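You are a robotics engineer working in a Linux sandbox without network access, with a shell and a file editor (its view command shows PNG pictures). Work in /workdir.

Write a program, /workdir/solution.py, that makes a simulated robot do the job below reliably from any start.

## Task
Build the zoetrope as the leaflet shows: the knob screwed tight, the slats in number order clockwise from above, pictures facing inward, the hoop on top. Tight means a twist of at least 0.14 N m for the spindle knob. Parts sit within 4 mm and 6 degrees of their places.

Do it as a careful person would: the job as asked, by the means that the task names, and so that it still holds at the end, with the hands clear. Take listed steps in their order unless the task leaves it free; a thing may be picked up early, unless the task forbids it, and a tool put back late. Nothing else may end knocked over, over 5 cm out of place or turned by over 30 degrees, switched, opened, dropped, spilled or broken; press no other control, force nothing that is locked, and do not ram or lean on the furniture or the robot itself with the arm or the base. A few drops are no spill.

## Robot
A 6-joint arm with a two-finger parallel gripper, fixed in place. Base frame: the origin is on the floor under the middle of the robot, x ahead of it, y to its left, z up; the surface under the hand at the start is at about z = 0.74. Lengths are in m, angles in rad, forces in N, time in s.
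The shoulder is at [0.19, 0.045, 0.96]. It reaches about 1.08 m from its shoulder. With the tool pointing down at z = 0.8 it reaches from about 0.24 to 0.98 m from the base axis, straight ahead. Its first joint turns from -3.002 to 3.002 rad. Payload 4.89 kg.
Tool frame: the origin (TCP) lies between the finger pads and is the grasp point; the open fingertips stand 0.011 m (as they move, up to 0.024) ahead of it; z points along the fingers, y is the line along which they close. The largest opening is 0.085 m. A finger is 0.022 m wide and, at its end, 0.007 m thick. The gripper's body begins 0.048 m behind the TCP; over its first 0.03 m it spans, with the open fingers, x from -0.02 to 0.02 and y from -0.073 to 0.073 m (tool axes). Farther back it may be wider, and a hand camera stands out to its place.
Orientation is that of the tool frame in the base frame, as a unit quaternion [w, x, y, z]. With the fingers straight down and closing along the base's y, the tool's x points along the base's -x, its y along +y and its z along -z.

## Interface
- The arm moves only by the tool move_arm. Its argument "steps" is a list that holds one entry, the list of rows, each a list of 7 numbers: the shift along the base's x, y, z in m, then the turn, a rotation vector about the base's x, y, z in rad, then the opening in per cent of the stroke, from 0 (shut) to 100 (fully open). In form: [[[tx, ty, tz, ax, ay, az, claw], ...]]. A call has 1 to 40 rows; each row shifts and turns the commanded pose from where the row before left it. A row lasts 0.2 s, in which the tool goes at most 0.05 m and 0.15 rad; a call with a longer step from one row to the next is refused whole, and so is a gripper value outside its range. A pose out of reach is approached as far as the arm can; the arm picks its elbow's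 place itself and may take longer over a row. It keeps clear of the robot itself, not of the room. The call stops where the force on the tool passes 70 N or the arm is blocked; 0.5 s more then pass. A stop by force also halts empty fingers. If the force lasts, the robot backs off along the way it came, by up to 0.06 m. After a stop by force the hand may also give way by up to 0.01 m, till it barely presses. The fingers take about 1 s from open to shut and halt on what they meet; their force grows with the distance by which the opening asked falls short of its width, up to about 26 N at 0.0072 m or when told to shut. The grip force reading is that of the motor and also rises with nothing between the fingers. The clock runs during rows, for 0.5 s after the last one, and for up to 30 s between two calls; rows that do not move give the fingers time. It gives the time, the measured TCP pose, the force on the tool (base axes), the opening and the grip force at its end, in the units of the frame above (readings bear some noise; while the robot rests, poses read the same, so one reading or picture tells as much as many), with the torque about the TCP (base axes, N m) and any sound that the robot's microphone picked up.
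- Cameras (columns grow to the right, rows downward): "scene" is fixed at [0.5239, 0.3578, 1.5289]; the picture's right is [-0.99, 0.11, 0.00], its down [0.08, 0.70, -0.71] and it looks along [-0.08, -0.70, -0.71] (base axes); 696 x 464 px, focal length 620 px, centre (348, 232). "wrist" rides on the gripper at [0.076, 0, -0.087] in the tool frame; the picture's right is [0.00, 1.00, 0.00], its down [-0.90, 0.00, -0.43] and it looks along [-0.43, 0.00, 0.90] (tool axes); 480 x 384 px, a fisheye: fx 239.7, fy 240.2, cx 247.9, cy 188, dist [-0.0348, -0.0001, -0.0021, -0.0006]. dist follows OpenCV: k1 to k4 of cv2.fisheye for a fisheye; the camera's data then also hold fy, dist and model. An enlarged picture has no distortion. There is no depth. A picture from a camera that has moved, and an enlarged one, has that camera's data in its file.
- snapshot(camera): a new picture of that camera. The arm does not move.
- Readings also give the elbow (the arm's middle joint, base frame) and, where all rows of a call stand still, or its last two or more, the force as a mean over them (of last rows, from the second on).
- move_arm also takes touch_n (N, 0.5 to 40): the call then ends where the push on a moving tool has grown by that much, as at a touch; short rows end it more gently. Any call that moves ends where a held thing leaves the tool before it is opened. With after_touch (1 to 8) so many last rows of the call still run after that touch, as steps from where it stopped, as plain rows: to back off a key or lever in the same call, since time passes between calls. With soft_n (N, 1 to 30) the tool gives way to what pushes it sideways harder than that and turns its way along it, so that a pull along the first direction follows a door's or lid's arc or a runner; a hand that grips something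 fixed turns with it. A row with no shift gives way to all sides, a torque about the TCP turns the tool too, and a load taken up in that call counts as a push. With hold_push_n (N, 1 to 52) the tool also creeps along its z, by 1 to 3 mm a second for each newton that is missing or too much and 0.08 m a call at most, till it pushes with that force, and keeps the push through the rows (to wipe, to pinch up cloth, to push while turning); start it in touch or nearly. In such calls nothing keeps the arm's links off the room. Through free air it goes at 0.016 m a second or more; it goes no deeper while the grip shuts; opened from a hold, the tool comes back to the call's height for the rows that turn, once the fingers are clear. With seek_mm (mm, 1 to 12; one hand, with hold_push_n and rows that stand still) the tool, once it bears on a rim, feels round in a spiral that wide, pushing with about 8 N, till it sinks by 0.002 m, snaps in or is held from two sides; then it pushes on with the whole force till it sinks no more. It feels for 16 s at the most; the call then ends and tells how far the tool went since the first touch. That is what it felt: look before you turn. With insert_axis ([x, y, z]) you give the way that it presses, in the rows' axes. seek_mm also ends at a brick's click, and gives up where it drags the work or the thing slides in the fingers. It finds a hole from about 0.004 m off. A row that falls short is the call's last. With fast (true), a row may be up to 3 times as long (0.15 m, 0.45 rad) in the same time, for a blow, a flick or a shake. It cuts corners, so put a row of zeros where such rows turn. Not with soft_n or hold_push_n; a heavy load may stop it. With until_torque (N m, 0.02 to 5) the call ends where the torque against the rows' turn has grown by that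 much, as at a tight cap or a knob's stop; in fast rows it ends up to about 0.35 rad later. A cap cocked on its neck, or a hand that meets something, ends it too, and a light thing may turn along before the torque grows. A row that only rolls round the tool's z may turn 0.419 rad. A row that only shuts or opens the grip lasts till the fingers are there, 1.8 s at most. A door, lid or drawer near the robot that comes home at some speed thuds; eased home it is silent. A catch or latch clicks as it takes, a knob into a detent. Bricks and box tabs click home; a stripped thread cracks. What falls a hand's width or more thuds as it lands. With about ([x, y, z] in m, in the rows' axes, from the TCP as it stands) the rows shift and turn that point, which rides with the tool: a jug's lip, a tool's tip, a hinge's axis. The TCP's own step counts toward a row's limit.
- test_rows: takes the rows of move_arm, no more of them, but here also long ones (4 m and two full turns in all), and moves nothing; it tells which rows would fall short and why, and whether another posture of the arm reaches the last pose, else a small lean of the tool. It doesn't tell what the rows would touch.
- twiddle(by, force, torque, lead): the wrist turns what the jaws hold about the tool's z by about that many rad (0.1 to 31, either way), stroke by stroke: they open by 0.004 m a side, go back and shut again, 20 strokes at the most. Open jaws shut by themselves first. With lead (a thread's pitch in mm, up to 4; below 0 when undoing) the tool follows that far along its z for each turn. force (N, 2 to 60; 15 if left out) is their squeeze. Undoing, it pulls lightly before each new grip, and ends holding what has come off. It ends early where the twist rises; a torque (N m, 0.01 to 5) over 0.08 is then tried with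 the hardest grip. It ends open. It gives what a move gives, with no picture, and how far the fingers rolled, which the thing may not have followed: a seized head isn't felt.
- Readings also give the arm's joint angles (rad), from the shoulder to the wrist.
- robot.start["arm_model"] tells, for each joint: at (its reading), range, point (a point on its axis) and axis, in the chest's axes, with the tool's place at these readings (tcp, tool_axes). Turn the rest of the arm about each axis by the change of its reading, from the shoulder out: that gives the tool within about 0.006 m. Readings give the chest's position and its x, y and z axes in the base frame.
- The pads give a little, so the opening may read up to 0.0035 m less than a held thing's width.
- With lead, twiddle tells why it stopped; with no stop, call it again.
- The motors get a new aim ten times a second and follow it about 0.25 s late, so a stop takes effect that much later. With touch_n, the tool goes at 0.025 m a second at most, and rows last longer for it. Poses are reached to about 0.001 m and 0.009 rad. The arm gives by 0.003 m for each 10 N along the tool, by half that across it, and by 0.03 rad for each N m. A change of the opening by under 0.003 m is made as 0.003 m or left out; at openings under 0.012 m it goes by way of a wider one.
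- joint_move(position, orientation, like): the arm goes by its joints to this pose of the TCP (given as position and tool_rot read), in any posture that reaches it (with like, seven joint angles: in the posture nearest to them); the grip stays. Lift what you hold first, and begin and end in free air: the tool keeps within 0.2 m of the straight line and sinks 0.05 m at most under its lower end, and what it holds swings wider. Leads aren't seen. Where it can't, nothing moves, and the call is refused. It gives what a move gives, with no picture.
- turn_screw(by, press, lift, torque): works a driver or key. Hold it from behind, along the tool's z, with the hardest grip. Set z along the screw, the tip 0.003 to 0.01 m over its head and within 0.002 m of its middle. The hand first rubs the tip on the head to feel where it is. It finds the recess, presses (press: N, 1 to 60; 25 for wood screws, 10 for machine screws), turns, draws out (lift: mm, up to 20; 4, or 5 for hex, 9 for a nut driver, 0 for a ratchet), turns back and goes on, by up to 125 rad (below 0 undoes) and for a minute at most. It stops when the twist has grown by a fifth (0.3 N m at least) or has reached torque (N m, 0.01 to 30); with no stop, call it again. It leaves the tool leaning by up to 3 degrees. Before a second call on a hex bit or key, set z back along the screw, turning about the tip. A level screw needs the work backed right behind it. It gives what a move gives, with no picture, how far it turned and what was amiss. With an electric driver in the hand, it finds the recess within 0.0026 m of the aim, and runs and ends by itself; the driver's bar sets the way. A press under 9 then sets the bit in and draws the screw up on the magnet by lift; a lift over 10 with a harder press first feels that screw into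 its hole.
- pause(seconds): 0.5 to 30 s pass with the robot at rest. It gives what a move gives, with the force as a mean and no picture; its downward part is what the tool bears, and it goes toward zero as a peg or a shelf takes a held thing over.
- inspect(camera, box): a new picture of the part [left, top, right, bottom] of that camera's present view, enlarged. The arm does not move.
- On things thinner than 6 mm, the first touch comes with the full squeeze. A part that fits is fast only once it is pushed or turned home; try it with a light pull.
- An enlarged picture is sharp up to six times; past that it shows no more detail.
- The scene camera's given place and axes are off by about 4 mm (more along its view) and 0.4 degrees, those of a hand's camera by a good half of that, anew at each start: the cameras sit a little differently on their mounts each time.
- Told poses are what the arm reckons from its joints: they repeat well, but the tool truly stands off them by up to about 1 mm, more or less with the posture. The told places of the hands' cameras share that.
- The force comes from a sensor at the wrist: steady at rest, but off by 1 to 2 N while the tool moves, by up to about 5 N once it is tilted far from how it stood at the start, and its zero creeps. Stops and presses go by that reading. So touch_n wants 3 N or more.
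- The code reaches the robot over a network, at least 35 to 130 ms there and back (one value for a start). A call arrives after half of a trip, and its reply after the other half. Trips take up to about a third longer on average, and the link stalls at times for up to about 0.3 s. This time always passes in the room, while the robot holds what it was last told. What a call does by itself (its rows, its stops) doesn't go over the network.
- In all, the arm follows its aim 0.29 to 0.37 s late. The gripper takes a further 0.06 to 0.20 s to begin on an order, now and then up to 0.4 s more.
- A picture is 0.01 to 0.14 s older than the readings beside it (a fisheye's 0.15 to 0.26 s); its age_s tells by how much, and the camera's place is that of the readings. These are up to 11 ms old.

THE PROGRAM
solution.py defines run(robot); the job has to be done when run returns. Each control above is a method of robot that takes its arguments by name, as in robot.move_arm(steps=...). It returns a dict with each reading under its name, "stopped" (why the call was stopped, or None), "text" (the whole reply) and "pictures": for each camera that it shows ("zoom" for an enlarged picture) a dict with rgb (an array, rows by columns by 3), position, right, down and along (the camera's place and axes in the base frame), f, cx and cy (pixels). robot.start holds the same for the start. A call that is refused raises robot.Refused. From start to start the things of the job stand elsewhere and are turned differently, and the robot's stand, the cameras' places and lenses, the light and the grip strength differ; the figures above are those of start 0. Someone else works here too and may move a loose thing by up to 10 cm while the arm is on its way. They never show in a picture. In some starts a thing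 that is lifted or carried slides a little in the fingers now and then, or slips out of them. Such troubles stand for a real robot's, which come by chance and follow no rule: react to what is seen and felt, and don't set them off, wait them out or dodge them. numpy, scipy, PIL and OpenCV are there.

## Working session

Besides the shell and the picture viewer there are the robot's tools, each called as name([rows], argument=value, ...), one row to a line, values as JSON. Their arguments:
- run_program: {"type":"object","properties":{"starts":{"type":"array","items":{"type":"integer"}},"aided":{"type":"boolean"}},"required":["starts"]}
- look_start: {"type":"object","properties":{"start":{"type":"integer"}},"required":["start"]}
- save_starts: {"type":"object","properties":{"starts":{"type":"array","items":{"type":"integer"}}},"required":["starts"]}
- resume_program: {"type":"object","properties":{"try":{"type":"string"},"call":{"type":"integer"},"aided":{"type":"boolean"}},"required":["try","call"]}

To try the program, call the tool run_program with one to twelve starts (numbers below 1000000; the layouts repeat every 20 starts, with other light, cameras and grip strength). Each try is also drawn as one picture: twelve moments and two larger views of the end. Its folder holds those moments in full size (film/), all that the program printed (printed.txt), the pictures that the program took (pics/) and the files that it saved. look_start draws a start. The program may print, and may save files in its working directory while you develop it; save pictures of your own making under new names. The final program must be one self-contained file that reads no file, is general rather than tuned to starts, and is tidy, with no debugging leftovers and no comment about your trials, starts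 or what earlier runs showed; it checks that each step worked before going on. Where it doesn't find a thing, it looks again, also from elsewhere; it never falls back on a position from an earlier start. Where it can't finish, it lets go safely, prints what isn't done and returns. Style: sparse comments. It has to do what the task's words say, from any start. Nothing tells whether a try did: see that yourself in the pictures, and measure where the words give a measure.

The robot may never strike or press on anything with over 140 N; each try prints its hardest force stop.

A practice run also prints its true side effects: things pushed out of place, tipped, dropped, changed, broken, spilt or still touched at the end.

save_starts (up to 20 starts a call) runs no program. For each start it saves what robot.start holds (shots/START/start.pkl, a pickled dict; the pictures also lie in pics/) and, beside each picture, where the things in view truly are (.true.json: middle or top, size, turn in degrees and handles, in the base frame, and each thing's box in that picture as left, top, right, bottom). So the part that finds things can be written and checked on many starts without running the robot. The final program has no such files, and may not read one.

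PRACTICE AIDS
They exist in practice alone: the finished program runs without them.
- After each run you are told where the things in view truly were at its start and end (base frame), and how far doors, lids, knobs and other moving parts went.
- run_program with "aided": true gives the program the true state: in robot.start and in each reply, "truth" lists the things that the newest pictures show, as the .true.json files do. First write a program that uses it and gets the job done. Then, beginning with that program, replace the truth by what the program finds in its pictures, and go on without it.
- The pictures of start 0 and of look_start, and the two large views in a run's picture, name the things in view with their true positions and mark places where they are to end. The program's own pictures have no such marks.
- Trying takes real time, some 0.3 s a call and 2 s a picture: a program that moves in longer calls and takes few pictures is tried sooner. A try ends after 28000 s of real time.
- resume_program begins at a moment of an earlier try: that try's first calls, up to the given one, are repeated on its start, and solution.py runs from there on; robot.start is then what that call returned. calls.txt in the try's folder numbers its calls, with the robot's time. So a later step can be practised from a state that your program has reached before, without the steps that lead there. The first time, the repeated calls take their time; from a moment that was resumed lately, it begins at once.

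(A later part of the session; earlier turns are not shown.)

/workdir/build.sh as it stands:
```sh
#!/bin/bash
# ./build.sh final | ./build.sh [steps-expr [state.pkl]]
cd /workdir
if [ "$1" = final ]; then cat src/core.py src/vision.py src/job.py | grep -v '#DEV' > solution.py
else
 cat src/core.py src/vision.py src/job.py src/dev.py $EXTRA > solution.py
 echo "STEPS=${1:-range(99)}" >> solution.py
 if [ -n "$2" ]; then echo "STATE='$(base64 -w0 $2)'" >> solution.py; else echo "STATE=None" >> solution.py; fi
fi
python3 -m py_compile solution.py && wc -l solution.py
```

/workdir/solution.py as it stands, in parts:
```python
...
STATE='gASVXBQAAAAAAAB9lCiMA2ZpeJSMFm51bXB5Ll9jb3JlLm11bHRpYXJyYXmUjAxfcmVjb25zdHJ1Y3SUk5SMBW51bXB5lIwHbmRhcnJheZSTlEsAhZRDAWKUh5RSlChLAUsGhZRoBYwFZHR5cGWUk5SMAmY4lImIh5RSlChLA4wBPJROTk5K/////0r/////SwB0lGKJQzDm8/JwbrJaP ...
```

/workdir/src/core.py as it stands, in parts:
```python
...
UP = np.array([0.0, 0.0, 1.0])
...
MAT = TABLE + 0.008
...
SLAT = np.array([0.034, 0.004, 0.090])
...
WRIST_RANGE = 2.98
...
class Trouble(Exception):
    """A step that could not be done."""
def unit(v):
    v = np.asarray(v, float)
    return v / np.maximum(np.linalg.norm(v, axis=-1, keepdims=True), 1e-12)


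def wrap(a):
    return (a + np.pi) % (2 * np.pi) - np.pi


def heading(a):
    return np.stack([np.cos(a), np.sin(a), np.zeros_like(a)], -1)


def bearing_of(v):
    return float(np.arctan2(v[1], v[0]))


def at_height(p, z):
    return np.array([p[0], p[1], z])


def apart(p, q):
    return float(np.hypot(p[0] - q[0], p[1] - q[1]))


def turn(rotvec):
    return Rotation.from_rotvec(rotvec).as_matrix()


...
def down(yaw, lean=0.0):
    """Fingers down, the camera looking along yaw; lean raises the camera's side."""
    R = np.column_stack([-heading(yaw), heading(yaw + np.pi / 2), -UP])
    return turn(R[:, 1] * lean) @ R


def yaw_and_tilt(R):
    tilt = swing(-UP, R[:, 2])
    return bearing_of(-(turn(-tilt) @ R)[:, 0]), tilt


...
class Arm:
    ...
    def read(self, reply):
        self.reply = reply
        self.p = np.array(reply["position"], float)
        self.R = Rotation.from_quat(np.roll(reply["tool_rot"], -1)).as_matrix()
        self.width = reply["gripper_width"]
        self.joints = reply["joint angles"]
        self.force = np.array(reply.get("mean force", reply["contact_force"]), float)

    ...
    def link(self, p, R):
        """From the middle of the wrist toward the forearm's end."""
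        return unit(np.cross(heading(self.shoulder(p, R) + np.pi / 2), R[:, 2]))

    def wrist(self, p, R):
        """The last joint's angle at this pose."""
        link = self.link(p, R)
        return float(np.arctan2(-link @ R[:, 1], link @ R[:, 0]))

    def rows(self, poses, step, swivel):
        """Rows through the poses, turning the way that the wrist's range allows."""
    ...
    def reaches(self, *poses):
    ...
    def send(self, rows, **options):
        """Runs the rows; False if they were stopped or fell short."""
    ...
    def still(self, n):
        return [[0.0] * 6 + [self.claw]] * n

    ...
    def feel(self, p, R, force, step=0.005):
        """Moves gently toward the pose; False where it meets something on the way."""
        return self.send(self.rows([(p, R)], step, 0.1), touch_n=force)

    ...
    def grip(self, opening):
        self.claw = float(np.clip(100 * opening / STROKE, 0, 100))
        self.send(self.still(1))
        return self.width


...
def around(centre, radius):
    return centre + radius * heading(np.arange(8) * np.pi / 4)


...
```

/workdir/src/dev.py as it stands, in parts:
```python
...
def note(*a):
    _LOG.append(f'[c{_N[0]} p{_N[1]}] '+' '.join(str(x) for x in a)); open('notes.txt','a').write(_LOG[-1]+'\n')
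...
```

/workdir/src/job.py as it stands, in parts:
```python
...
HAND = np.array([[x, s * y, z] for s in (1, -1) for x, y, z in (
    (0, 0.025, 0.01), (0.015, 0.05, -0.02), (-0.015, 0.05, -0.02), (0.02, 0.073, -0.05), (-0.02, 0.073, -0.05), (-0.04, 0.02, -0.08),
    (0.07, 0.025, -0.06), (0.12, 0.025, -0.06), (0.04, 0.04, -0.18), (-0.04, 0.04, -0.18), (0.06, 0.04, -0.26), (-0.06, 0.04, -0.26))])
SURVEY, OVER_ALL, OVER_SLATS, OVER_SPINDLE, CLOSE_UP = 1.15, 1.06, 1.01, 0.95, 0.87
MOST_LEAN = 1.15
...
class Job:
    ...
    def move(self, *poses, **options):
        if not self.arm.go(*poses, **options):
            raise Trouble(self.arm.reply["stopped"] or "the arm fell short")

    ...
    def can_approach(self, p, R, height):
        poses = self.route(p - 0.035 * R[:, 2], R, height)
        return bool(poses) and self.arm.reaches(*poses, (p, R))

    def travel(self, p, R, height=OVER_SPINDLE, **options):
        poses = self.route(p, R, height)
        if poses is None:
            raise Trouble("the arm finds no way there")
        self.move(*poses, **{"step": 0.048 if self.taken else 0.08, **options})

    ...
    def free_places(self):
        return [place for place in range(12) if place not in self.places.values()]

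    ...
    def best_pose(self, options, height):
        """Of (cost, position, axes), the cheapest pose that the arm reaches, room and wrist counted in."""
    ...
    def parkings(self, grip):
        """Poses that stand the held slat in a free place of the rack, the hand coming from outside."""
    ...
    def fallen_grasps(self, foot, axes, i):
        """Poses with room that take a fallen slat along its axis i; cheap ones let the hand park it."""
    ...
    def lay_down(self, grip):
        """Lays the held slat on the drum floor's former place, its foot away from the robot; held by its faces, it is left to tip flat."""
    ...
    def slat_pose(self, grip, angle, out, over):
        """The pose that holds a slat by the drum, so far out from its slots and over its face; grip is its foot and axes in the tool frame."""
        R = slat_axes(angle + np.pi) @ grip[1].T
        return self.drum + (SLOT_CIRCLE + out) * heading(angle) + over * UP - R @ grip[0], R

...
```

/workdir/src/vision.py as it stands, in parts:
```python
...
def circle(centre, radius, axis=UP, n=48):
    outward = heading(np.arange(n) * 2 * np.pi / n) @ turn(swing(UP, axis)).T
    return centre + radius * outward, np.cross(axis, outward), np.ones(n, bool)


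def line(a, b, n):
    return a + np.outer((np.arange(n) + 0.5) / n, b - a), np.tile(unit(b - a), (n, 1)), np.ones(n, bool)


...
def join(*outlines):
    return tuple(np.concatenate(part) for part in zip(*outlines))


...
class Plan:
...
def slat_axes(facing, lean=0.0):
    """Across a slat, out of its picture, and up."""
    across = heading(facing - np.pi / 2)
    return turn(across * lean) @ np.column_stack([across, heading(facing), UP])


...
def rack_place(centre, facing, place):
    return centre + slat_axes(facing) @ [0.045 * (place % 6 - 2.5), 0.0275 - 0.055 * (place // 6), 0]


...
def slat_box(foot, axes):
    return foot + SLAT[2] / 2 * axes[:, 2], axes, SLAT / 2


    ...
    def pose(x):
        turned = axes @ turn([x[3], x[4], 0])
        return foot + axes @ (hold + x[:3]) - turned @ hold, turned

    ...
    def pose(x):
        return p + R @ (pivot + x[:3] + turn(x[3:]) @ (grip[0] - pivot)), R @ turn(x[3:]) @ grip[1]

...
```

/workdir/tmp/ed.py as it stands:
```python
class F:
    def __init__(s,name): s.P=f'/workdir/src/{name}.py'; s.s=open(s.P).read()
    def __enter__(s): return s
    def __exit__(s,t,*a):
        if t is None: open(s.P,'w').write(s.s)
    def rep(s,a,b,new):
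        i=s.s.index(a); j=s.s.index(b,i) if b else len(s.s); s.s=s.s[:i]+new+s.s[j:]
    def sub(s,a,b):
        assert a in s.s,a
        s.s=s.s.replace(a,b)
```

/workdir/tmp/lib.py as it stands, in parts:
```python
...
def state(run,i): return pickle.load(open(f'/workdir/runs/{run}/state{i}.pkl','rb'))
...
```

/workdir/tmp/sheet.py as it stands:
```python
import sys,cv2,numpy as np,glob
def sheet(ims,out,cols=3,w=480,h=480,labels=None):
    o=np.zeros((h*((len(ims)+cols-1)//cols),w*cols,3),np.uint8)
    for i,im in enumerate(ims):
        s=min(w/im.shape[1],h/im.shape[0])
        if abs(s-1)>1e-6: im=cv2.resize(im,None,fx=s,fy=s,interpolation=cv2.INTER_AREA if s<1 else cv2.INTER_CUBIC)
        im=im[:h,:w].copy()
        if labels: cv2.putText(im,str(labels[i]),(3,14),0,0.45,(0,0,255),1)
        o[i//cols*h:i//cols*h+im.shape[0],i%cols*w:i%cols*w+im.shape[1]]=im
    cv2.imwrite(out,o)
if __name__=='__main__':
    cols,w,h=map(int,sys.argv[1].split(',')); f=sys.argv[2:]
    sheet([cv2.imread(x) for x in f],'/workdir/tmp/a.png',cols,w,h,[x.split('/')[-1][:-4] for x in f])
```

```bash
cd /workdir; cat src/x_drop2.py; grep -n "RACK_SLOT\|free_places\|fit_free_places\|can_park\|parkings\|RACK_TOP" src/*.py | grep -v '^src/e' | cut -c1-110
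```

```text
NO_TWIDDLE=True
DRUMS={0: [0.548, -0.173], 1: [0.61, -0.115], 2: [0.513, -0.209], 3: [0.512, -0.278], 4: [0.507, -0.305], 5: [0.431, -0.3], 6: [0.552, -0.171], 7: [0.516, -0.195], 8: [0.53, -0.109], 9: [0.439, -0.24], 10: [0.513, -0.279], 11: [0.671, 0.089], 12: [0.462, -0.331], 13: [0.562, -0.201], 14: [0.442, -0.209], 15: [0.404, -0.262], 16: [0.491, -0.201], 17: [0.434, -0.232], 18: [0.567, -0.18], 19: [0.579, -0.137]}
PLAN={0:(2,.85),6:(4,.85),7:(5,1),8:(1,1),10:(6,.85),12:(3,2),13:(4,1),14:(6,1),16:(4,.5),17:(5,.85),18:(3,.85),19:(1,.5),3:(2,1),9:(4,2),15:(5,2),2:(6,.5),1:(1,.85),4:(3,.5)}
_co=Job.carry_over; _C=[0,None]
def carry_over(self,grip,height,seat):
    if _C[1] is None:
        L=min(DRUMS,key=lambda s:apart(DRUMS[s] or (9,9),self.spare)); _C[1]=PLAN.get(L,(0,0)); note('layout',L,_C[1])
    _C[0]+=1; part,s=_C[1]; arm=self.arm
    if _C[0]!=part: return _co(self,grip,height,seat)
    wide=100*min(.085,arm.width+.02)/STROKE
    if s>=1:
        yaw=_co(self,grip,height,seat)
        if s==2: self.move(self.over_spindle(grip,yaw,SPINDLE_TIP+.005)); self.line_up(grip[0],self.base)
        arm.grip(wide*STROKE/100)
    else:
        def cut(*poses,**o):
            rows=arm.rows(poses,0.048,0.36); d=np.cumsum([np.hypot(r[0],r[1]) for r in rows]); n=int(np.searchsorted(d,s*d[-1]))
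            for r in rows[max(n-1,0):]: r[6]=wide
            arm.claw=wide; arm.send(rows[:n+2],fast=True); return True
        arm.go=cut; _co(self,grip,height,seat); del arm.go
    self.taken=None; raise Trouble('dropped on purpose')
Job.carry_over=carry_over
src/core.py:27:RACK_TOP, RACK_SLOT = 0.761, (0.0354, 0.005)
src/core.py:28:FLOORS = TABLE, MAT, RACK_TOP, DRUM_FACE
src/job.py:36:            things += [[*rack_place(*self.rack, i)[:2], 0.03, RACK_TOP + 0.088 * (i in self.plac
src/job.py:572:    def free_places(self):
src/job.py:638:    def parkings(self, grip):
src/job.py:640:        for place, back in product(self.free_places(), (0, np.pi)):
src/job.py:647:    def can_park(self, grip):
src/job.py:649:        return by_edges_near_top and any(self.can_approach(p, R, OVER_SLATS) for _, p, R in sel
src/job.py:661:                    parks = self.can_park(((foot - p) @ R, R.T @ axes))
src/job.py:667:        arm, top = self.arm, at_height(rack_place(*self.rack, place), RACK_TOP)
src/job.py:676:            centre, facing, found = fit_free_places(view, *self.rack, self.free_places(), boxes
src/job.py:677:            note('place', place, np.round((centre - at_height(self.rack[0], RACK_TOP)) * 1e3, 1
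src/job.py:687:        p, R = self.best_pose(list(self.parkings(grip)), OVER_SLATS)
src/job.py:738:            parks = self.can_park(((foot - p) @ R, R.T @ axes))
src/vision.py:381:def fit_free_places(view, centre, facing, places, boxes):
src/vision.py:384:        long, short = (slat_axes(x[3])[:, :2] * RACK_SLOT / 2).T
src/vision.py:387:    guess = np.array([*centre[:2], RACK_TOP, facing])
src/x_t.py:26:        ps=list(job.parkings(grip))
```

```bash
cd /workdir
cat > src/x_t.py <<'EOF'
def run(robot):
    import base64,re
    job=Job(robot); d=pickle.loads(base64.b64decode(STATE)); d['spots']=[]; job.__dict__.update(d)
    job.rack=(np.array([0.0974,-0.7596,0.748]),2.4086)
    job.travel(np.array([0.25,-0.68,1.0]),down(-1.2),.95)
    real=robot.test_rows
    def t(*poses):
        if any(abs(job.arm.wrist(*q))>WRIST_RANGE for q in poses): return 'W'
        o=real(steps=[job.arm.rows(poses,.12,.8)])['text']
        return 'ok' if 'would fall' not in o else 'B' if 'body' in o else 'R'
    for side in (1,-1):
      for lean in (0.42,0.7,1.0):
        for cam in (1,-1):
            out=[]
            for place in (0,2,5,6,8,11):
                out_=heading(job.rack[1])*side
                R=down(bearing_of(-out_),lean) if cam>0 else down(bearing_of(out_),-lean)
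                p=rack_place(*job.rack,place)+0.08*UP
                out.append('/'.join(t((at_height(p,h),R),(p,R)) for h in (0.9,1.01,1.06)))
            print('front' if side>0 else 'back ',lean,cam,np.round(R[:,2],2),' '.join(f'{o:9}' for o in out))
    print([np.round(rack_place(*job.rack,p)[:2],2).tolist() for p in (0,2,5,6,8,11)])
EOF
EXTRA=src/x_t.py ./build.sh '[]' runs/039_start109/state20.pkl
```

```text
1883 solution.py
```

run_program(starts=[109], aided=true)

```text
start 109: the program ran to its end; ended at 17 s after 218 calls; force stops 0; side effects: none; picture: runs/041_start109/film.png
truly, at the start (base frame, m): wooden column middle [0.499, -0.441, 0.763], turned 103.0 degrees; brass collar middle [0.624, -0.247, 0.752], turned -70.0 degrees; ball bearing middle [0.614, -0.408, 0.744], turned -8.0 degrees; drum floor middle [0.439, -0.24, 0.762], turned 49.0 degrees; brass collar middle [0.196, -0.37, 0.744], turned 76.0 degrees; picture slat middle [0.134, -0.762, 0.793], turned -132.0 degrees; picture slat middle [0.122, -0.692, 0.793], turned -132.0 degrees; picture slat middle [0.074, -0.829, 0.793], turned -132.0 degrees; picture slat middle [0.003, -0.826, 0.793], turned -132.0 degrees; picture slat middle [0.063, -0.759, 0.793], turned -132.0 degrees; picture slat middle [0.104, -0.796, 0.793], turned -132.0 degrees; picture slat middle [0.152, -0.658, 0.793], turned -132.0 degrees; picture slat middle [0.163, -0.728, 0.793], turned -132.0 degrees; picture slat middle [0.033, -0.793, 0.793], turned -132.0 degrees; picture slat middle [0.044, -0.863, 0.793], turned -132.0 degrees; picture slat middle [0.092, -0.725, 0.793], turned -132.0 degrees
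truly, at the end (base frame, m): wooden column middle [0.499, -0.441, 0.763], turned 103.0 degrees; brass collar middle [0.624, -0.247, 0.752], turned -70.0 degrees; ball bearing middle [0.614, -0.408, 0.744], turned -8.0 degrees; drum floor middle [0.439, -0.24, 0.762], turned 49.0 degrees; brass collar middle [0.196, -0.37, 0.744], turned 76.0 degrees; picture slat middle [0.134, -0.762, 0.793], turned -132.0 degrees; picture slat middle [0.122, -0.692, 0.793], turned -132.0 degrees; picture slat middle [0.074, -0.829, 0.793], turned -132.0 degrees; picture slat middle [0.003, -0.826, 0.793], turned -132.0 degrees; picture slat middle [0.063, -0.759, 0.793], turned -132.0 degrees; picture slat middle [0.104, -0.796, 0.793], turned -132.0 degrees; picture slat middle [0.152, -0.658, 0.793], turned -132.0 degrees; picture slat middle [0.163, -0.728, 0.793], turned -132.0 degrees; picture slat middle [0.033, -0.793, 0.793], turned -132.0 degrees; picture slat middle [0.044, -0.863, 0.793], turned -132.0 degrees; picture slat middle [0.092, -0.725, 0.793], turned -132.0 degrees
front 0.42 1 [-0.3   0.27 -0.91] ok/R/R    ok/ok/ok  ok/ok/ok  R/R/R     ok/ok/R   ok/ok/ok 
front 0.42 -1 [-0.3   0.27 -0.91] ok/R/R    ok/ok/ok  ok/ok/ok  R/R/R     ok/ok/R   ok/ok/ok 
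front 0.7 1 [-0.48  0.43 -0.76] R/R/R     ok/R/R    ok/ok/ok  R/R/R     R/R/R     ok/ok/ok 
front 0.7 -1 [-0.48  0.43 -0.76] R/R/R     ok/R/R    ok/ok/ok  R/R/R     R/R/R     ok/ok/ok 
front 1.0 1 [-0.63  0.56 -0.54] R/R/R     R/R/R     ok/ok/ok  R/R/R     R/R/R     ok/R/R   
front 1.0 -1 [-0.63  0.56 -0.54] R/R/R     R/R/R     ok/ok/ok  R/R/R     R/R/R     ok/R/R   
back  0.42 1 [ 0.3  -0.27 -0.91] ok/ok/ok  ok/ok/ok  ok/ok/ok  ok/ok/ok  ok/ok/ok  ok/ok/ok 
back  0.42 -1 [ 0.3  -0.27 -0.91] ok/ok/ok  ok/ok/ok  ok/ok/ok  ok/ok/ok  ok/ok/ok  ok/ok/ok 
back  0.7 1 [ 0.48 -0.43 -0.76] ok/ok/B   ok/B/B    ok/ok/ok  ok/ok/ok  ok/ok/ok  ok/ok/ok 
back  0.7 -1 [ 0.48 -0.43 -0.76] ok/ok/B   ok/B/B    ok/ok/ok  ok/ok/ok  ok/ok/ok  ok/ok/ok 
back  1.0 1 [ 0.63 -0.56 -0.54] ok/B/B    ok/B/B    ok/B/B    ok/ok/ok  ok/ok/ok  ok/ok/ok 
back  1.0 -1 [ 0.63 -0.56 -0.54] ok/B/B    ok/B/B    ok/B/B    ok/ok/ok  ok/ok/ok  ok/ok/ok 
[[0.0, -0.82], [0.06, -0.76], [0.15, -0.66], [0.04, -0.86], [0.1, -0.79], [0.19, -0.69]]
```

```bash
cd /workdir; cp -r src tmp/src_bak8; cd tmp; cat > e.py <<'EOF'
from ed import F
with F('job') as f:
    f.sub('''(0.02, 0.073, -0.05), (-0.02, 0.073, -0.05), (-0.04, 0.02, -0.08),
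    (0.07, 0.025, -0.06), (0.12, 0.025, -0.06), (0.04, 0.04, -0.18), (-0.04, 0.04, -0.18), (0.06, 0.04, -0.26), (-0.06, 0.04, -0.26))])''',
'''(0.02, 0.073, -0.05), (-0.02, 0.073, -0.05),
    (0.02, 0.02, -0.05), (-0.02, 0.02, -0.05), (-0.04, 0.02, -0.08), (0.07, 0.025, -0.06), (0.12, 0.025, -0.06),
    (0.04, 0.04, -0.18), (-0.04, 0.04, -0.18), (0.06, 0.04, -0.26), (-0.06, 0.04, -0.26))])''')
    f.rep('''        """Up, across and down to the pose, round''','''    def can_approach''','''        """Up, across and down to the pose, if need be round the robot's body and with the hand plumb; None if there is no way."""
        start, turned = self.arm.aim
        if any(self.crowding(at_height(start + s * (p - start), height), R) > 0.1 for s in np.linspace(0.1, 0.9, 9)):
            height = max(height, OVER_ALL if apart(start, p) > 0.05 else 0)
        first, last = at_height(start, max(start[2], height)), at_height(p, max(p[2], height))
        sweep = wrap(bearing_of(last) - bearing_of(first))
        carriages = [(turned, R, [])]
        if max(turned[2, 2], R[2, 2]) > -0.95:
            carriages.append((plumb(turned), plumb(R), [(at_height(p, min(last[2], p[2] + 0.07)), R)]))

        def corner(share, like, R):
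            back = turn((share - 1) * sweep * UP)
            return at_height(apart(like, [0, 0]) * heading(bearing_of(first) + share * sweep), max(first[2], last[2])), back @ R

        for (rising, across, leaning), ways in product(carriages, ([], [(0.5, first), (1, first)], [(0, last), (0.5, last)])):
            poses = [(first, rising)] * int(first[2] > start[2]) + [corner(*way, across) for way in ways]
            poses += [(last, across), *leaning] * int(last[2] > p[2]) + [(p, R)]
            if self.arm.reaches(*poses):
                return poses

''')
    f.rep('''    def parkings(self, grip):''','''    def fallen_grasps''','''    def parkings(self, grip):
        """Poses that stand the held slat in a free place of the rack; cheap ones are roomy and easy to reach."""
        options = []
        for place, back in product(self.free_places(), (0, np.pi)):
            R = slat_axes(self.rack[1] + back) @ grip[1].T
            p = rack_place(*self.rack, place) - R @ grip[0]
            from_outside, crowding = R[:, 2] @ heading(self.rack[1] + np.pi * (place // 6)) < 0.1, self.crowding(p, R)
            if -R[2, 2] > np.cos(MOST_LEAN) and crowding < (1.2 if from_outside else 0.3) and abs(self.arm.wrist(p, R)) < WRIST_RANGE:
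                options.append((crowding + 5 * abs(apart(p - 0.242 * R[:, 2], [0, 0]) - 0.68), p, R))
        return sorted(options, key=lambda option: option[0])

    def can_park(self, grip):
        by_edges_near_top = abs(grip[1][1, 0]) > 0.9 and grip[0] @ grip[1][:, 2] < -0.04
        return by_edges_near_top and any(self.can_approach(p, R, OVER_SLATS) for _, p, R in self.parkings(grip)[:4])

''')
    f.sub('self.best_pose(list(self.parkings(grip)), OVER_SLATS)','self.best_pose(self.parkings(grip), OVER_SLATS)')
    f.sub('''    def lay_down(self, grip):
        """Lays the held slat on the drum floor's former place, its foot away from the robot; held by its faces, it is left to tip flat."""''',
'''    def lay_down(self, grip, place):
        """Lays the held slat there, its foot away from the robot; held by its faces, it is left to tip flat."""''')
    f.sub('R, centre = axes @ grip[1].T, self.spare + (depth','R, centre = axes @ grip[1].T, place + (depth')
    f.sub('axes[:, 2] @ unit(self.spare * [1, 1, 0])','axes[:, 2] @ unit(place * [1, 1, 0])')
    f.rep('''    def drag_out(self, centre):''','''    def stand_up''','''    def drags(self, foot, axes):
        """Poses that press the shut fingers' lowest edge on a slat, each with its cost and the best way to draw it from there."""
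        things, ways = self.things(), 0.06 * heading(np.arange(16) * np.pi / 8)
        for along in (0.015, 0.045, 0.075):
            spot = foot + along * axes[:, 2] + SLAT[1] / 2 * UP
            path = spot[:2] + np.array([0.5, 1, 1.3])[:, None, None, None] * ways[:, None, :2]
            room = np.minimum((np.linalg.norm(path - things[:, :2], axis=-1) - things[:, 2]).min(-1), 0.08).mean(0)
            for yaw, lean in product(np.arange(12) * np.pi / 6, (-0.55, -0.3, 0, 0.3, 0.6)):
                R = down(yaw, lean)
                p = spot - fingertip(0) * R[:, 2] + 0.011 * np.sign(lean) * R[:, 0]
                cost, i = min((3 * self.crowding(p + ways[i], R) - 20 * room[i], i) for i in np.argsort(-room)[:4])
                yield cost + 0.3 * abs(lean), p, R, ways[i]

    def drag_out(self, foot, axes):
        """Draws a slat into the open; gives about where it then is."""
        arm = self.arm
        p, R, way = self.best_pose(list(self.drags(foot, axes)), OVER_SPINDLE)
        if self.places and apart(p, self.rack[0]) < 0.15 and max(self.crowding(p, R), self.crowding(p + way, R)) > 1:
            raise Trouble("the other slats hem it in")
        self.travel(p - 0.035 * R[:, 2], R, opening=0)
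        if not arm.feel(p + 0.008 * UP, R, 4):
            raise Trouble("the fingers met something")
        arm.feel(p - 0.008 * UP, R, 4, 0.003)
        note('drag', np.round((arm.p - p) * 1e3, 1), np.round(arm.force, 1), np.round(way, 3), round(self.crowding(p + way, R), 2))  #DEV
        arm.send(arm.still(3) + arm.rows([(arm.aim[0] + way, R)], 0.005, 0.1), hold_push_n=5, insert_axis=[0, 0, -1])
        note('dragged', np.round((arm.p - p) * 1e3, 1), np.round(arm.force, 1))  #DEV
        self.move((arm.p + 0.03 * UP, R), step=0.01)
        return slat_box(foot, axes)[0] + 0.7 * way

''')
    f.sub('''        """Of (cost, position, axes), the cheapest pose that the arm reaches, room and wrist counted in."""
        costs = [cost + 3 * self.crowding(p, R) + 0.1 * abs(self.arm.wrist(p, R)) for cost, p, R in options]
        for i in np.argsort(costs)[:40]:
            _, p, R = options[i]
''','''        """Of (cost, position, axes, ...), the cheapest that the arm reaches, room and wrist counted in; less its cost."""
        costs = [cost + 3 * self.crowding(p, R) + 0.1 * abs(self.arm.wrist(p, R)) for cost, p, R, *_ in options]
        for i in np.argsort(costs)[:40]:
            p, R = options[i][1:3]
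''')
    f.sub('''np.round(p, 3))  #DEV
                return p, R
''','''np.round(p, 3))  #DEV
                return options[i][1:]
''')
    f.sub('self.drag_out(self.strays[k]), False','self.drag_out(foot, axes), False')
    f.sub('''        barred = False
        for _ in range(5):
''','''        others = [place for j, place in self.strays.items() if j != k and j not in self.standing]
        spare = max([self.spare, *around(self.spare, 0.09)], key=lambda p: min([0.085] + [apart(p, place) for place in others]))
        barred = False
        for _ in range(5):
''')
    f.sub('''            parks = self.can_park(((foot - p) @ R, R.T @ axes))
            try:''','''            parks = self.can_park(((foot - p) @ R, R.T @ axes))
            if not parks and i == 0 and apart(self.strays[k], spare) < 0.005:
                raise Trouble("no free place of the rack is in reach")
            try:''')
    f.sub('''            self.lay_down(grip)
            self.strays[k] = self.spare
''','''            self.lay_down(grip, spare)
            self.strays[k] = spare
''')
with F('core') as f:
    f.sub('''def fingertip(width):''','''def plumb(R):
    return down(yaw_and_tilt(R)[0])


def fingertip(width):''')
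EOF
python3 e.py; cat ../src/x_drop.py
```

```text
# dev: drop some slats on their way, take pictures
import pickle
DROPS={1:.35,3:.6,5:.8,6:1.1,8:.15,10:1.3}
_set=Job.set_slat; _DATA=[]
def _drop(self,k,s):
    arm=self.arm; grip=self.take_slat(k); a=self.yaw-k*np.pi/6
    if s>1:
        self.bring_slat(grip,a); self.move(self.slat_pose(grip,a,0.01 if s<1.2 else -0.002,0.02 if s<1.2 else 0.006)); arm.grip(0.02)
    else:
        go=arm.go
        def cut(*poses,**o):
            rows=arm.rows(poses,0.048,0.36); n=max(1,int(s*len(rows)))
            for r in rows[n-1:]: r[6]=24.
            arm.claw=24.; arm.send(rows[:n+3],fast=True); return True
        arm.go=cut; self.bring_slat(grip,a); del arm.go
    self.taken=None; self.lost=arm.p; arm.go((at_height(arm.p,max(arm.p[2],0.97)),arm.R))
def set_slat(self,k):
    if k not in DROPS: return _set(self,k)
    _drop(self,k,DROPS.pop(k)); self.places.pop(k); self.standing.add(k)
    c=at_height(self.lost,0.76); self.arm.claw=100.
    for h,r in((1.1,0.2),):
        self.overlook(c,r,h); T=self.robot.snapshot(camera='wrist').get('truth'); _DATA.append(dict(k=k,lost=c,n=_N[1]-1,truth=T,drum=self.drum,yaw=self.yaw,standing=set(self.standing),places=dict(self.places),rack=self.rack))
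    pickle.dump(_DATA,open('log.pkl','wb'))
    self.standing.discard(k); GONE.add(k)
GONE=set()
def set_slats(self,count):
    if not self.places and not self.standing: self.read_rack()
    if self.unsure or count==12: self.count_slats()
    k=count-1
    if k not in self.standing and k not in GONE: set_slat(self,k)
Job.set_slats=set_slats
```

```bash
cd /workdir/tmp; cat > e.py <<'EOF'
from ed import F
with F('job') as f:
    f.sub('''        if not arm.feel(p + 0.008 * UP, R, 4):
            raise Trouble("the fingers met something")
''','')
    f.sub('yield cost + 0.3 * abs(lean), p, R, ways[i]','yield cost + 0.3 * abs(lean) + self.dice.uniform(0, 0.3), p, R, ways[i]')
    f.sub('''        self.fix = np.zeros(6)
        self.base =''','''        self.fix, self.dice = np.zeros(6), np.random.default_rng(0)
        self.base =''')
    f.sub('''each with its cost and the best way to draw it from there."""''','''with the way to draw it; a little chance makes tries differ."""''')
EOF
python3 e.py; cat > ../src/x_drop3.py <<'EOF'
NO_TWIDDLE=True
DROPS={0:1.0,1:.85,2:.95,3:.75,4:1.2}
_bring=Job.bring_slat
def bring_slat(self,grip,angle):
    k=round(wrap(self.yaw-angle)/(np.pi/6))%12; arm=self.arm
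    if k not in DROPS: return _bring(self,grip,angle)
    s=DROPS.pop(k)
    if s>1:
        _bring(self,grip,angle); self.move(self.slat_pose(grip,angle,0.018,0.02)); arm.grip(0.02)
    else:
        def cut(*poses,**o):
            rows=arm.rows(poses,0.048,0.36); d=np.cumsum([np.hypot(r[0],r[1]) for r in rows]); n=int(np.searchsorted(d,s*d[-1]-1e-9))
            for r in rows[max(n-1,0):]: r[6]=24.
            arm.claw=24.; arm.send(rows[:n+2],fast=True); return True
        arm.go=cut; _bring(self,grip,angle); del arm.go
    arm.grip(0); raise Trouble('dropped on purpose')
Job.bring_slat=bring_slat
EOF
cat > t1.py <<'EOF'
from lib import *
d=state('039_start109',10)
class R_:
    start=dict(position=[0.44,-0.2,0.95],tool_rot=[0,0,1,0],gripper_width=.045,contact_force=[0,0,0]); start['joint angles']=[0]*7
    class Refused(Exception): pass
job=Job(R_())
d['spots']=[]; job.__dict__.update(d)
print(job.rack, job.places, job.standing, job.spare, job.drum)
job.can_approach=lambda *a: True
centre=np.array([0.2515,-0.569,0.742]); z=heading(np.radians(73-90+180))
for z in (z,-z):
  axes=np.column_stack([np.cross(-UP,z),-UP,z]); foot=centre-0.045*z
  print('grasps',len(list(job.fallen_grasps(foot,axes,0))))
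  for _ in range(3):
    t=time.time(); p,R,way=job.best_pose(list(job.drags(foot,axes)),.95); print(np.round(R[:,2],2),np.round(R[:,0],2),way,job.crowding(p+way,R),time.time()-t)
EOF
python3 t1.py | cut -c1-200
```

```text
(array([ 0.0979, -0.7597,  0.748 ]), np.float64(2.4082161220093905)) {np.int64(3): np.int64(0), np.int64(8): np.int64(1), np.int64(4): np.int64(2), np.int64(10): np.int64(3), np.int64(6): np.int64(5),
grasps 0
pose 4.17 lean 0.0 crowd 1.48 [ 0.28  -0.578  0.768]
[ 0.  0. -1.] [0. 1. 0.] [-0.023  -0.0554  0.    ] 0.11479678958669869 0.6548984050750732
pose 4.03 lean 0.0 crowd 1.48 [ 0.28  -0.578  0.768]
[ 0.  0. -1.] [0. 1. 0.] [-0.023  -0.0554  0.    ] 0.11479678958669869 0.6450498104095459
pose 4.23 lean 0.0 crowd 1.48 [ 0.28  -0.578  0.768]
[ 0.  0. -1.] [0. 1. 0.] [-0.023  -0.0554  0.    ] 0.11479678958669869 0.6447818279266357
grasps 0
pose 4.04 lean 0.0 crowd 1.48 [ 0.28  -0.578  0.768]
[ 0.  0. -1.] [0. 1. 0.] [-0.023  -0.0554  0.    ] 0.11479678958669556 0.6415164470672607
pose 4.25 lean 0.0 crowd 1.48 [ 0.28  -0.578  0.768]
[ 0.  0. -1.] [0. 1. 0.] [-0.023  -0.0554  0.    ] 0.11479678958669556 0.6398937702178955
pose 4.1 lean 0.0 crowd 1.48 [ 0.28  -0.578  0.768]
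[ 0.  0. -1.] [0. 1. 0.] [-0.023  -0.0554  0.    ] 0.11479678958669556 0.6565585136413574
```

```bash
cd /workdir/tmp; cat > e.py <<'EOF'
from ed import F
with F('job') as f:
    f.sub('''        for along in (0.015, 0.045, 0.075):
            spot = foot + along * axes[:, 2] + SLAT[1] / 2 * UP
''','''        for across, along in product((-0.009, 0.009), (0.012, 0.045, 0.078)):
            spot = foot + axes @ [across, 0, along] + SLAT[1] / 2 * UP
''')
EOF
python3 e.py; cat >> t1.py <<'EOF'
o=list(job.drags(foot,axes)); o.sort(key=lambda o:o[0]+3*job.crowding(o[1],o[2]))
for c,p,R,w in o[:12]: print(round(c,2),round(job.crowding(p,R),2),round(job.crowding(p+w,R),2),np.round(p,3),np.round(R[:,2],2),np.round(R[:,0],2),w)
import matplotlib; matplotlib.use('Agg'); import matplotlib.pyplot as P
fig,ax=P.subplots(figsize=(6,6))
for x,y,r,t in job.things(): ax.add_patch(P.Circle((x,y),r,fill=False,color='r' if t>1 else 'b' if t>.8 else 'g'))
c,p,R,w=o[0]; H=p+HAND@R.T; ax.scatter(H[:,0],H[:,1],c=H[:,2]); ax.plot([foot[0],foot[0]+.09*z[0]],[foot[1],foot[1]+.09*z[1]],'k')
ax.set_xlim(-.1,.6); ax.set_ylim(-1,-.3); fig.savefig('a.png',dpi=80)
EOF
python3 t1.py | cut -c1-200 | tail -16
```

```text
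pose 1.94 lean 0.0 crowd 0.89 [ 0.28  -0.587  0.768]
[ 0.  0. -1.] [0. 1. 0.] [-0.023  -0.0554  0.    ] 0.0 1.2992727756500244
pose 2.08 lean 0.6 crowd 0.55 [ 0.215 -0.572  0.77 ]
[ 0.28  0.49 -0.83] [0.41 0.71 0.56] [-0.06  0.    0.  ] 0.2954661530207089 1.3237662315368652
-0.6 0.81 0.0 [ 0.219 -0.565  0.77 ] [ 0.15  0.26 -0.96] [0.48 0.83 0.3 ] [-0.06  0.    0.  ]
-0.59 0.89 0.0 [ 0.28  -0.587  0.768] [ 0.  0. -1.] [0. 1. 0.] [-0.023  -0.0554  0.    ]
0.63 0.55 0.3 [ 0.215 -0.572  0.77 ] [ 0.28  0.49 -0.83] [0.41 0.71 0.56] [-0.06  0.    0.  ]
0.59 0.6 0.36 [ 0.216 -0.571  0.77 ] [ 0.26  0.45 -0.85] [-0.43 -0.74 -0.52] [-0.06  0.    0.  ]
-0.32 0.9 0.03 [ 0.217 -0.568  0.768] [ 0.  0. -1.] [0.5  0.87 0.  ] [-0.0554 -0.023   0.    ]
-0.44 0.96 0.0 [ 0.28  -0.587  0.768] [ 0.  0. -1.] [-0.5   0.87  0.  ] [ 0.0554 -0.023   0.    ]
0.33 0.89 0.3 [ 0.249 -0.578  0.768] [ 0.  0. -1.] [0. 1. 0.] [-0.   -0.06  0.  ]
0.81 1.07 0.4 [ 0.247 -0.58   0.77 ] [ 0.26  0.45 -0.85] [-0.43 -0.74 -0.52] [-0.023  -0.0554  0.    ]
-0.41 1.52 0.0 [ 0.216 -0.571  0.77 ] [-0.15 -0.26 -0.96] [-0.48 -0.83  0.3 ] [-0.06  0.    0.  ]
2.23 0.7 0.83 [ 0.247 -0.582  0.77 ] [ 0.28  0.49 -0.83] [0.41 0.71 0.56] [-0.023  -0.0554  0.    ]
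0.71 1.32 0.4 [ 0.282 -0.584  0.77 ] [ 0.15  0.26 -0.96] [0.48 0.83 0.3 ] [-0.0424 -0.0424  0.    ]
2.21 0.84 0.84 [ 0.213 -0.57   0.77 ] [ 0.49  0.28 -0.83] [0.71 0.41 0.56] [-0.0554 -0.023   0.    ]Traceback (most recent call last):
  File "/workdir/tmp/t1.py", line 18, in <module>
    import matplotlib; matplotlib.use('Agg'); import matplotlib.pyplot as P
    ^^^^^^^^^^^^^^^^^
ModuleNotFoundError: No module named 'matplotlib'
```

```bash
cd /workdir/tmp; python3 - <<'EOF'
s=open('t1.py').read()
s=s[:s.index('import matplotlib')]+'''
im=np.full((700,700,3),255,np.uint8)
def P(q): return int((q[0]+.1)*1000),int((-.3-q[1])*1000)
for x,y,r,t in job.things(): cv2.circle(im,P((x,y)),int(r*1000),(0,0,255) if t>1 else (255,0,0) if t>.8 else (0,160,0),1)
c,p,R,w=o[0]; H=p+HAND@R.T
for h in H: cv2.circle(im,P(h),3,(0,0,0),-1)
cv2.line(im,P(foot),P(foot+.09*z),(0,0,0),2); cv2.imwrite('a.png',im)
'''
open('t1.py','w').write(s)
EOF
python3 t1.py >/dev/null
```

```text
(no output)
```

View /workdir/tmp/a.png

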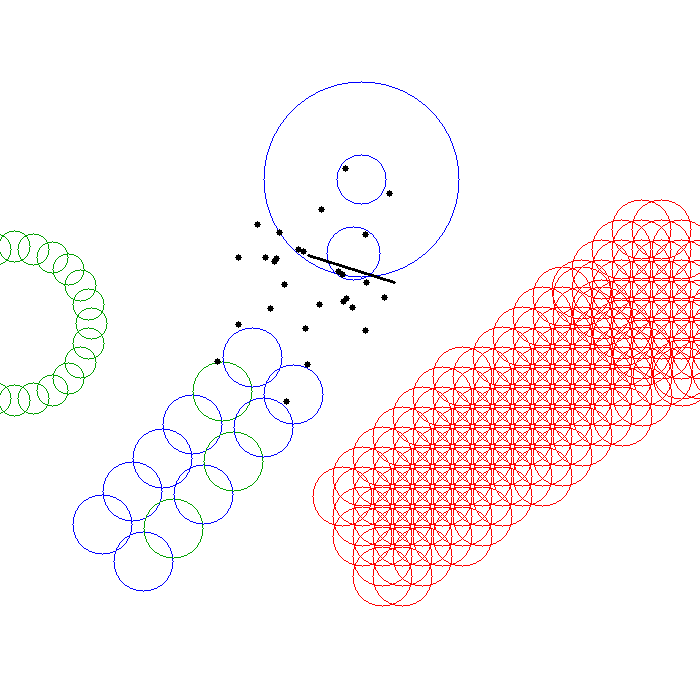

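```bash
cd /workdir/tmp; cat > e.py <<'EOF'
from ed import F
with F('job') as f:
    f.sub('''(0.07, 0.025, -0.06), (0.12, 0.025, -0.06),
''','''(0.07, 0.025, -0.06), (0.095, 0.005, -0.06), (0.12, 0.025, -0.06),
''')
    f.sub('''SURVEY, OVER_ALL,''','''# The same more densely, with the fingers shut: layers from back to front and to both sides.
SHUT_HAND = np.array([[x, y, z] for back, front, side, z in (
    (-0.02, 0.02, 0.035, -0.03), (-0.02, 0.02, 0.06, -0.06), (0.06, 0.12, 0.025, -0.06), (-0.04, 0.04, 0.06, -0.085), (-0.04, 0.1, 0.04, -0.13))
    for x, y in product(np.linspace(back, front, 4), np.linspace(-side, side, 5))])
SURVEY, OVER_ALL,''')
    f.rep('''    def crowding(self, p, R):''','''    def move(''','''    def depths(self, points):
        """How deep these points are in the things that stand about, or in the table, from 0 to 1."""
        things = np.vstack([self.things(), [0, 0, 9, MAT + 0.005]])
        inside = things[:, 2] - np.linalg.norm(points[..., None, :2] - things[:, :2], axis=-1)
        return np.clip(np.minimum(inside, things[:, 3] - points[..., 2:]), 0, 0.03).max(-1) / 0.03

    def crowding(self, p, R):
        """How much the hand and the wrist would be in the way of things at this pose."""
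        return self.depths(np.vstack([p + HAND @ R.T, p - 0.242 * R[:, 2] + 0.1 * self.arm.link(p, R) - 0.07 * UP])).sum()

''')
    f.rep('''                cost, i = min((3 * self.crowding(p + ways[i]''','''    def drag_out''','''                best = np.argsort(-room)[:4]
                clash = (self.depths(p + np.vstack([ways[best], [0, 0, 0]])[:, None] + SHUT_HAND @ R.T) ** 2).sum(-1)
                cost, i = min(zip(5 * (clash[:-1] + clash[-1]) - 20 * room[best], best))
                yield cost + 0.3 * abs(lean) + self.dice.uniform(0, 0.3), p, R, ways[i]

''')
EOF
python3 e.py; sed -i 's/H=p+HAND@R.T/H=np.vstack([p+SHUT_HAND@R.T])/' t1.py; python3 t1.py | cut -c1-200 | tail -19
```

```text
grasps 0
pose 8.77 lean 0.6 crowd 0.87 [ 0.278 -0.591  0.77 ]
[ 0.28  0.49 -0.83] [0.41 0.71 0.56] [-0.023  -0.0554  0.    ] 1.8606265282922148 1.706477165222168
pose 8.64 lean -0.55 crowd 1.3 [ 0.214 -0.57   0.77 ]
[ 0.45  0.26 -0.85] [-0.74 -0.43 -0.52] [-0.06  0.    0.  ] 0.8855385212390321 1.8089938163757324
pose 8.67 lean -0.55 crowd 1.3 [ 0.214 -0.57   0.77 ]
[ 0.45  0.26 -0.85] [-0.74 -0.43 -0.52] [-0.06  0.    0.  ] 0.8855385212390321 1.7382135391235352
4.48 1.3 0.89 [ 0.214 -0.57   0.77 ] [ 0.45  0.26 -0.85] [-0.74 -0.43 -0.52] [-0.06  0.    0.  ]
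6.21 0.87 1.86 [ 0.278 -0.591  0.77 ] [ 0.28  0.49 -0.83] [0.41 0.71 0.56] [-0.023  -0.0554  0.    ]
6.73 0.91 0.0 [ 0.219 -0.565  0.77 ] [ 0.15  0.26 -0.96] [0.48 0.83 0.3 ] [-0.06  0.    0.  ]
6.71 1.32 0.77 [ 0.282 -0.584  0.77 ] [ 0.15  0.26 -0.96] [0.48 0.83 0.3 ] [-0.023  -0.0554  0.    ]
9.17 0.76 0.3 [ 0.215 -0.572  0.77 ] [ 0.28  0.49 -0.83] [0.41 0.71 0.56] [-0.06  0.    0.  ]
9.05 0.96 0.0 [ 0.28  -0.587  0.768] [ 0.  0. -1.] [-0.5   0.87  0.  ] [ 0.0554 -0.023   0.    ]
8.04 1.46 1.15 [ 0.28  -0.587  0.768] [ 0.  0. -1.] [-0. -1.  0.] [-0.0424 -0.0424  0.    ]
5.49 2.32 0.94 [ 0.276 -0.59   0.77 ] [ 0.49  0.28 -0.83] [0.71 0.41 0.56] [-0.   -0.06  0.  ]
8.65 1.53 0.61 [ 0.251 -0.575  0.77 ] [ 0.15  0.26 -0.96] [0.48 0.83 0.3 ] [ 0.023  -0.0554  0.    ]
8.28 1.74 0.58 [ 0.217 -0.573  0.77 ] [ 0.    0.56 -0.83] [0.   0.83 0.56] [-0.06  0.    0.  ]
8.39 1.71 0.38 [ 0.22  -0.566  0.77 ] [ 0.26  0.15 -0.96] [-0.83 -0.48 -0.3 ] [-0.06  0.    0.  ]
10.44 1.1 2.23 [ 0.28  -0.584  0.77 ] [ 0.    0.3  -0.96] [0.   0.96 0.3 ] [-0.0424 -0.0424  0.    ]
```

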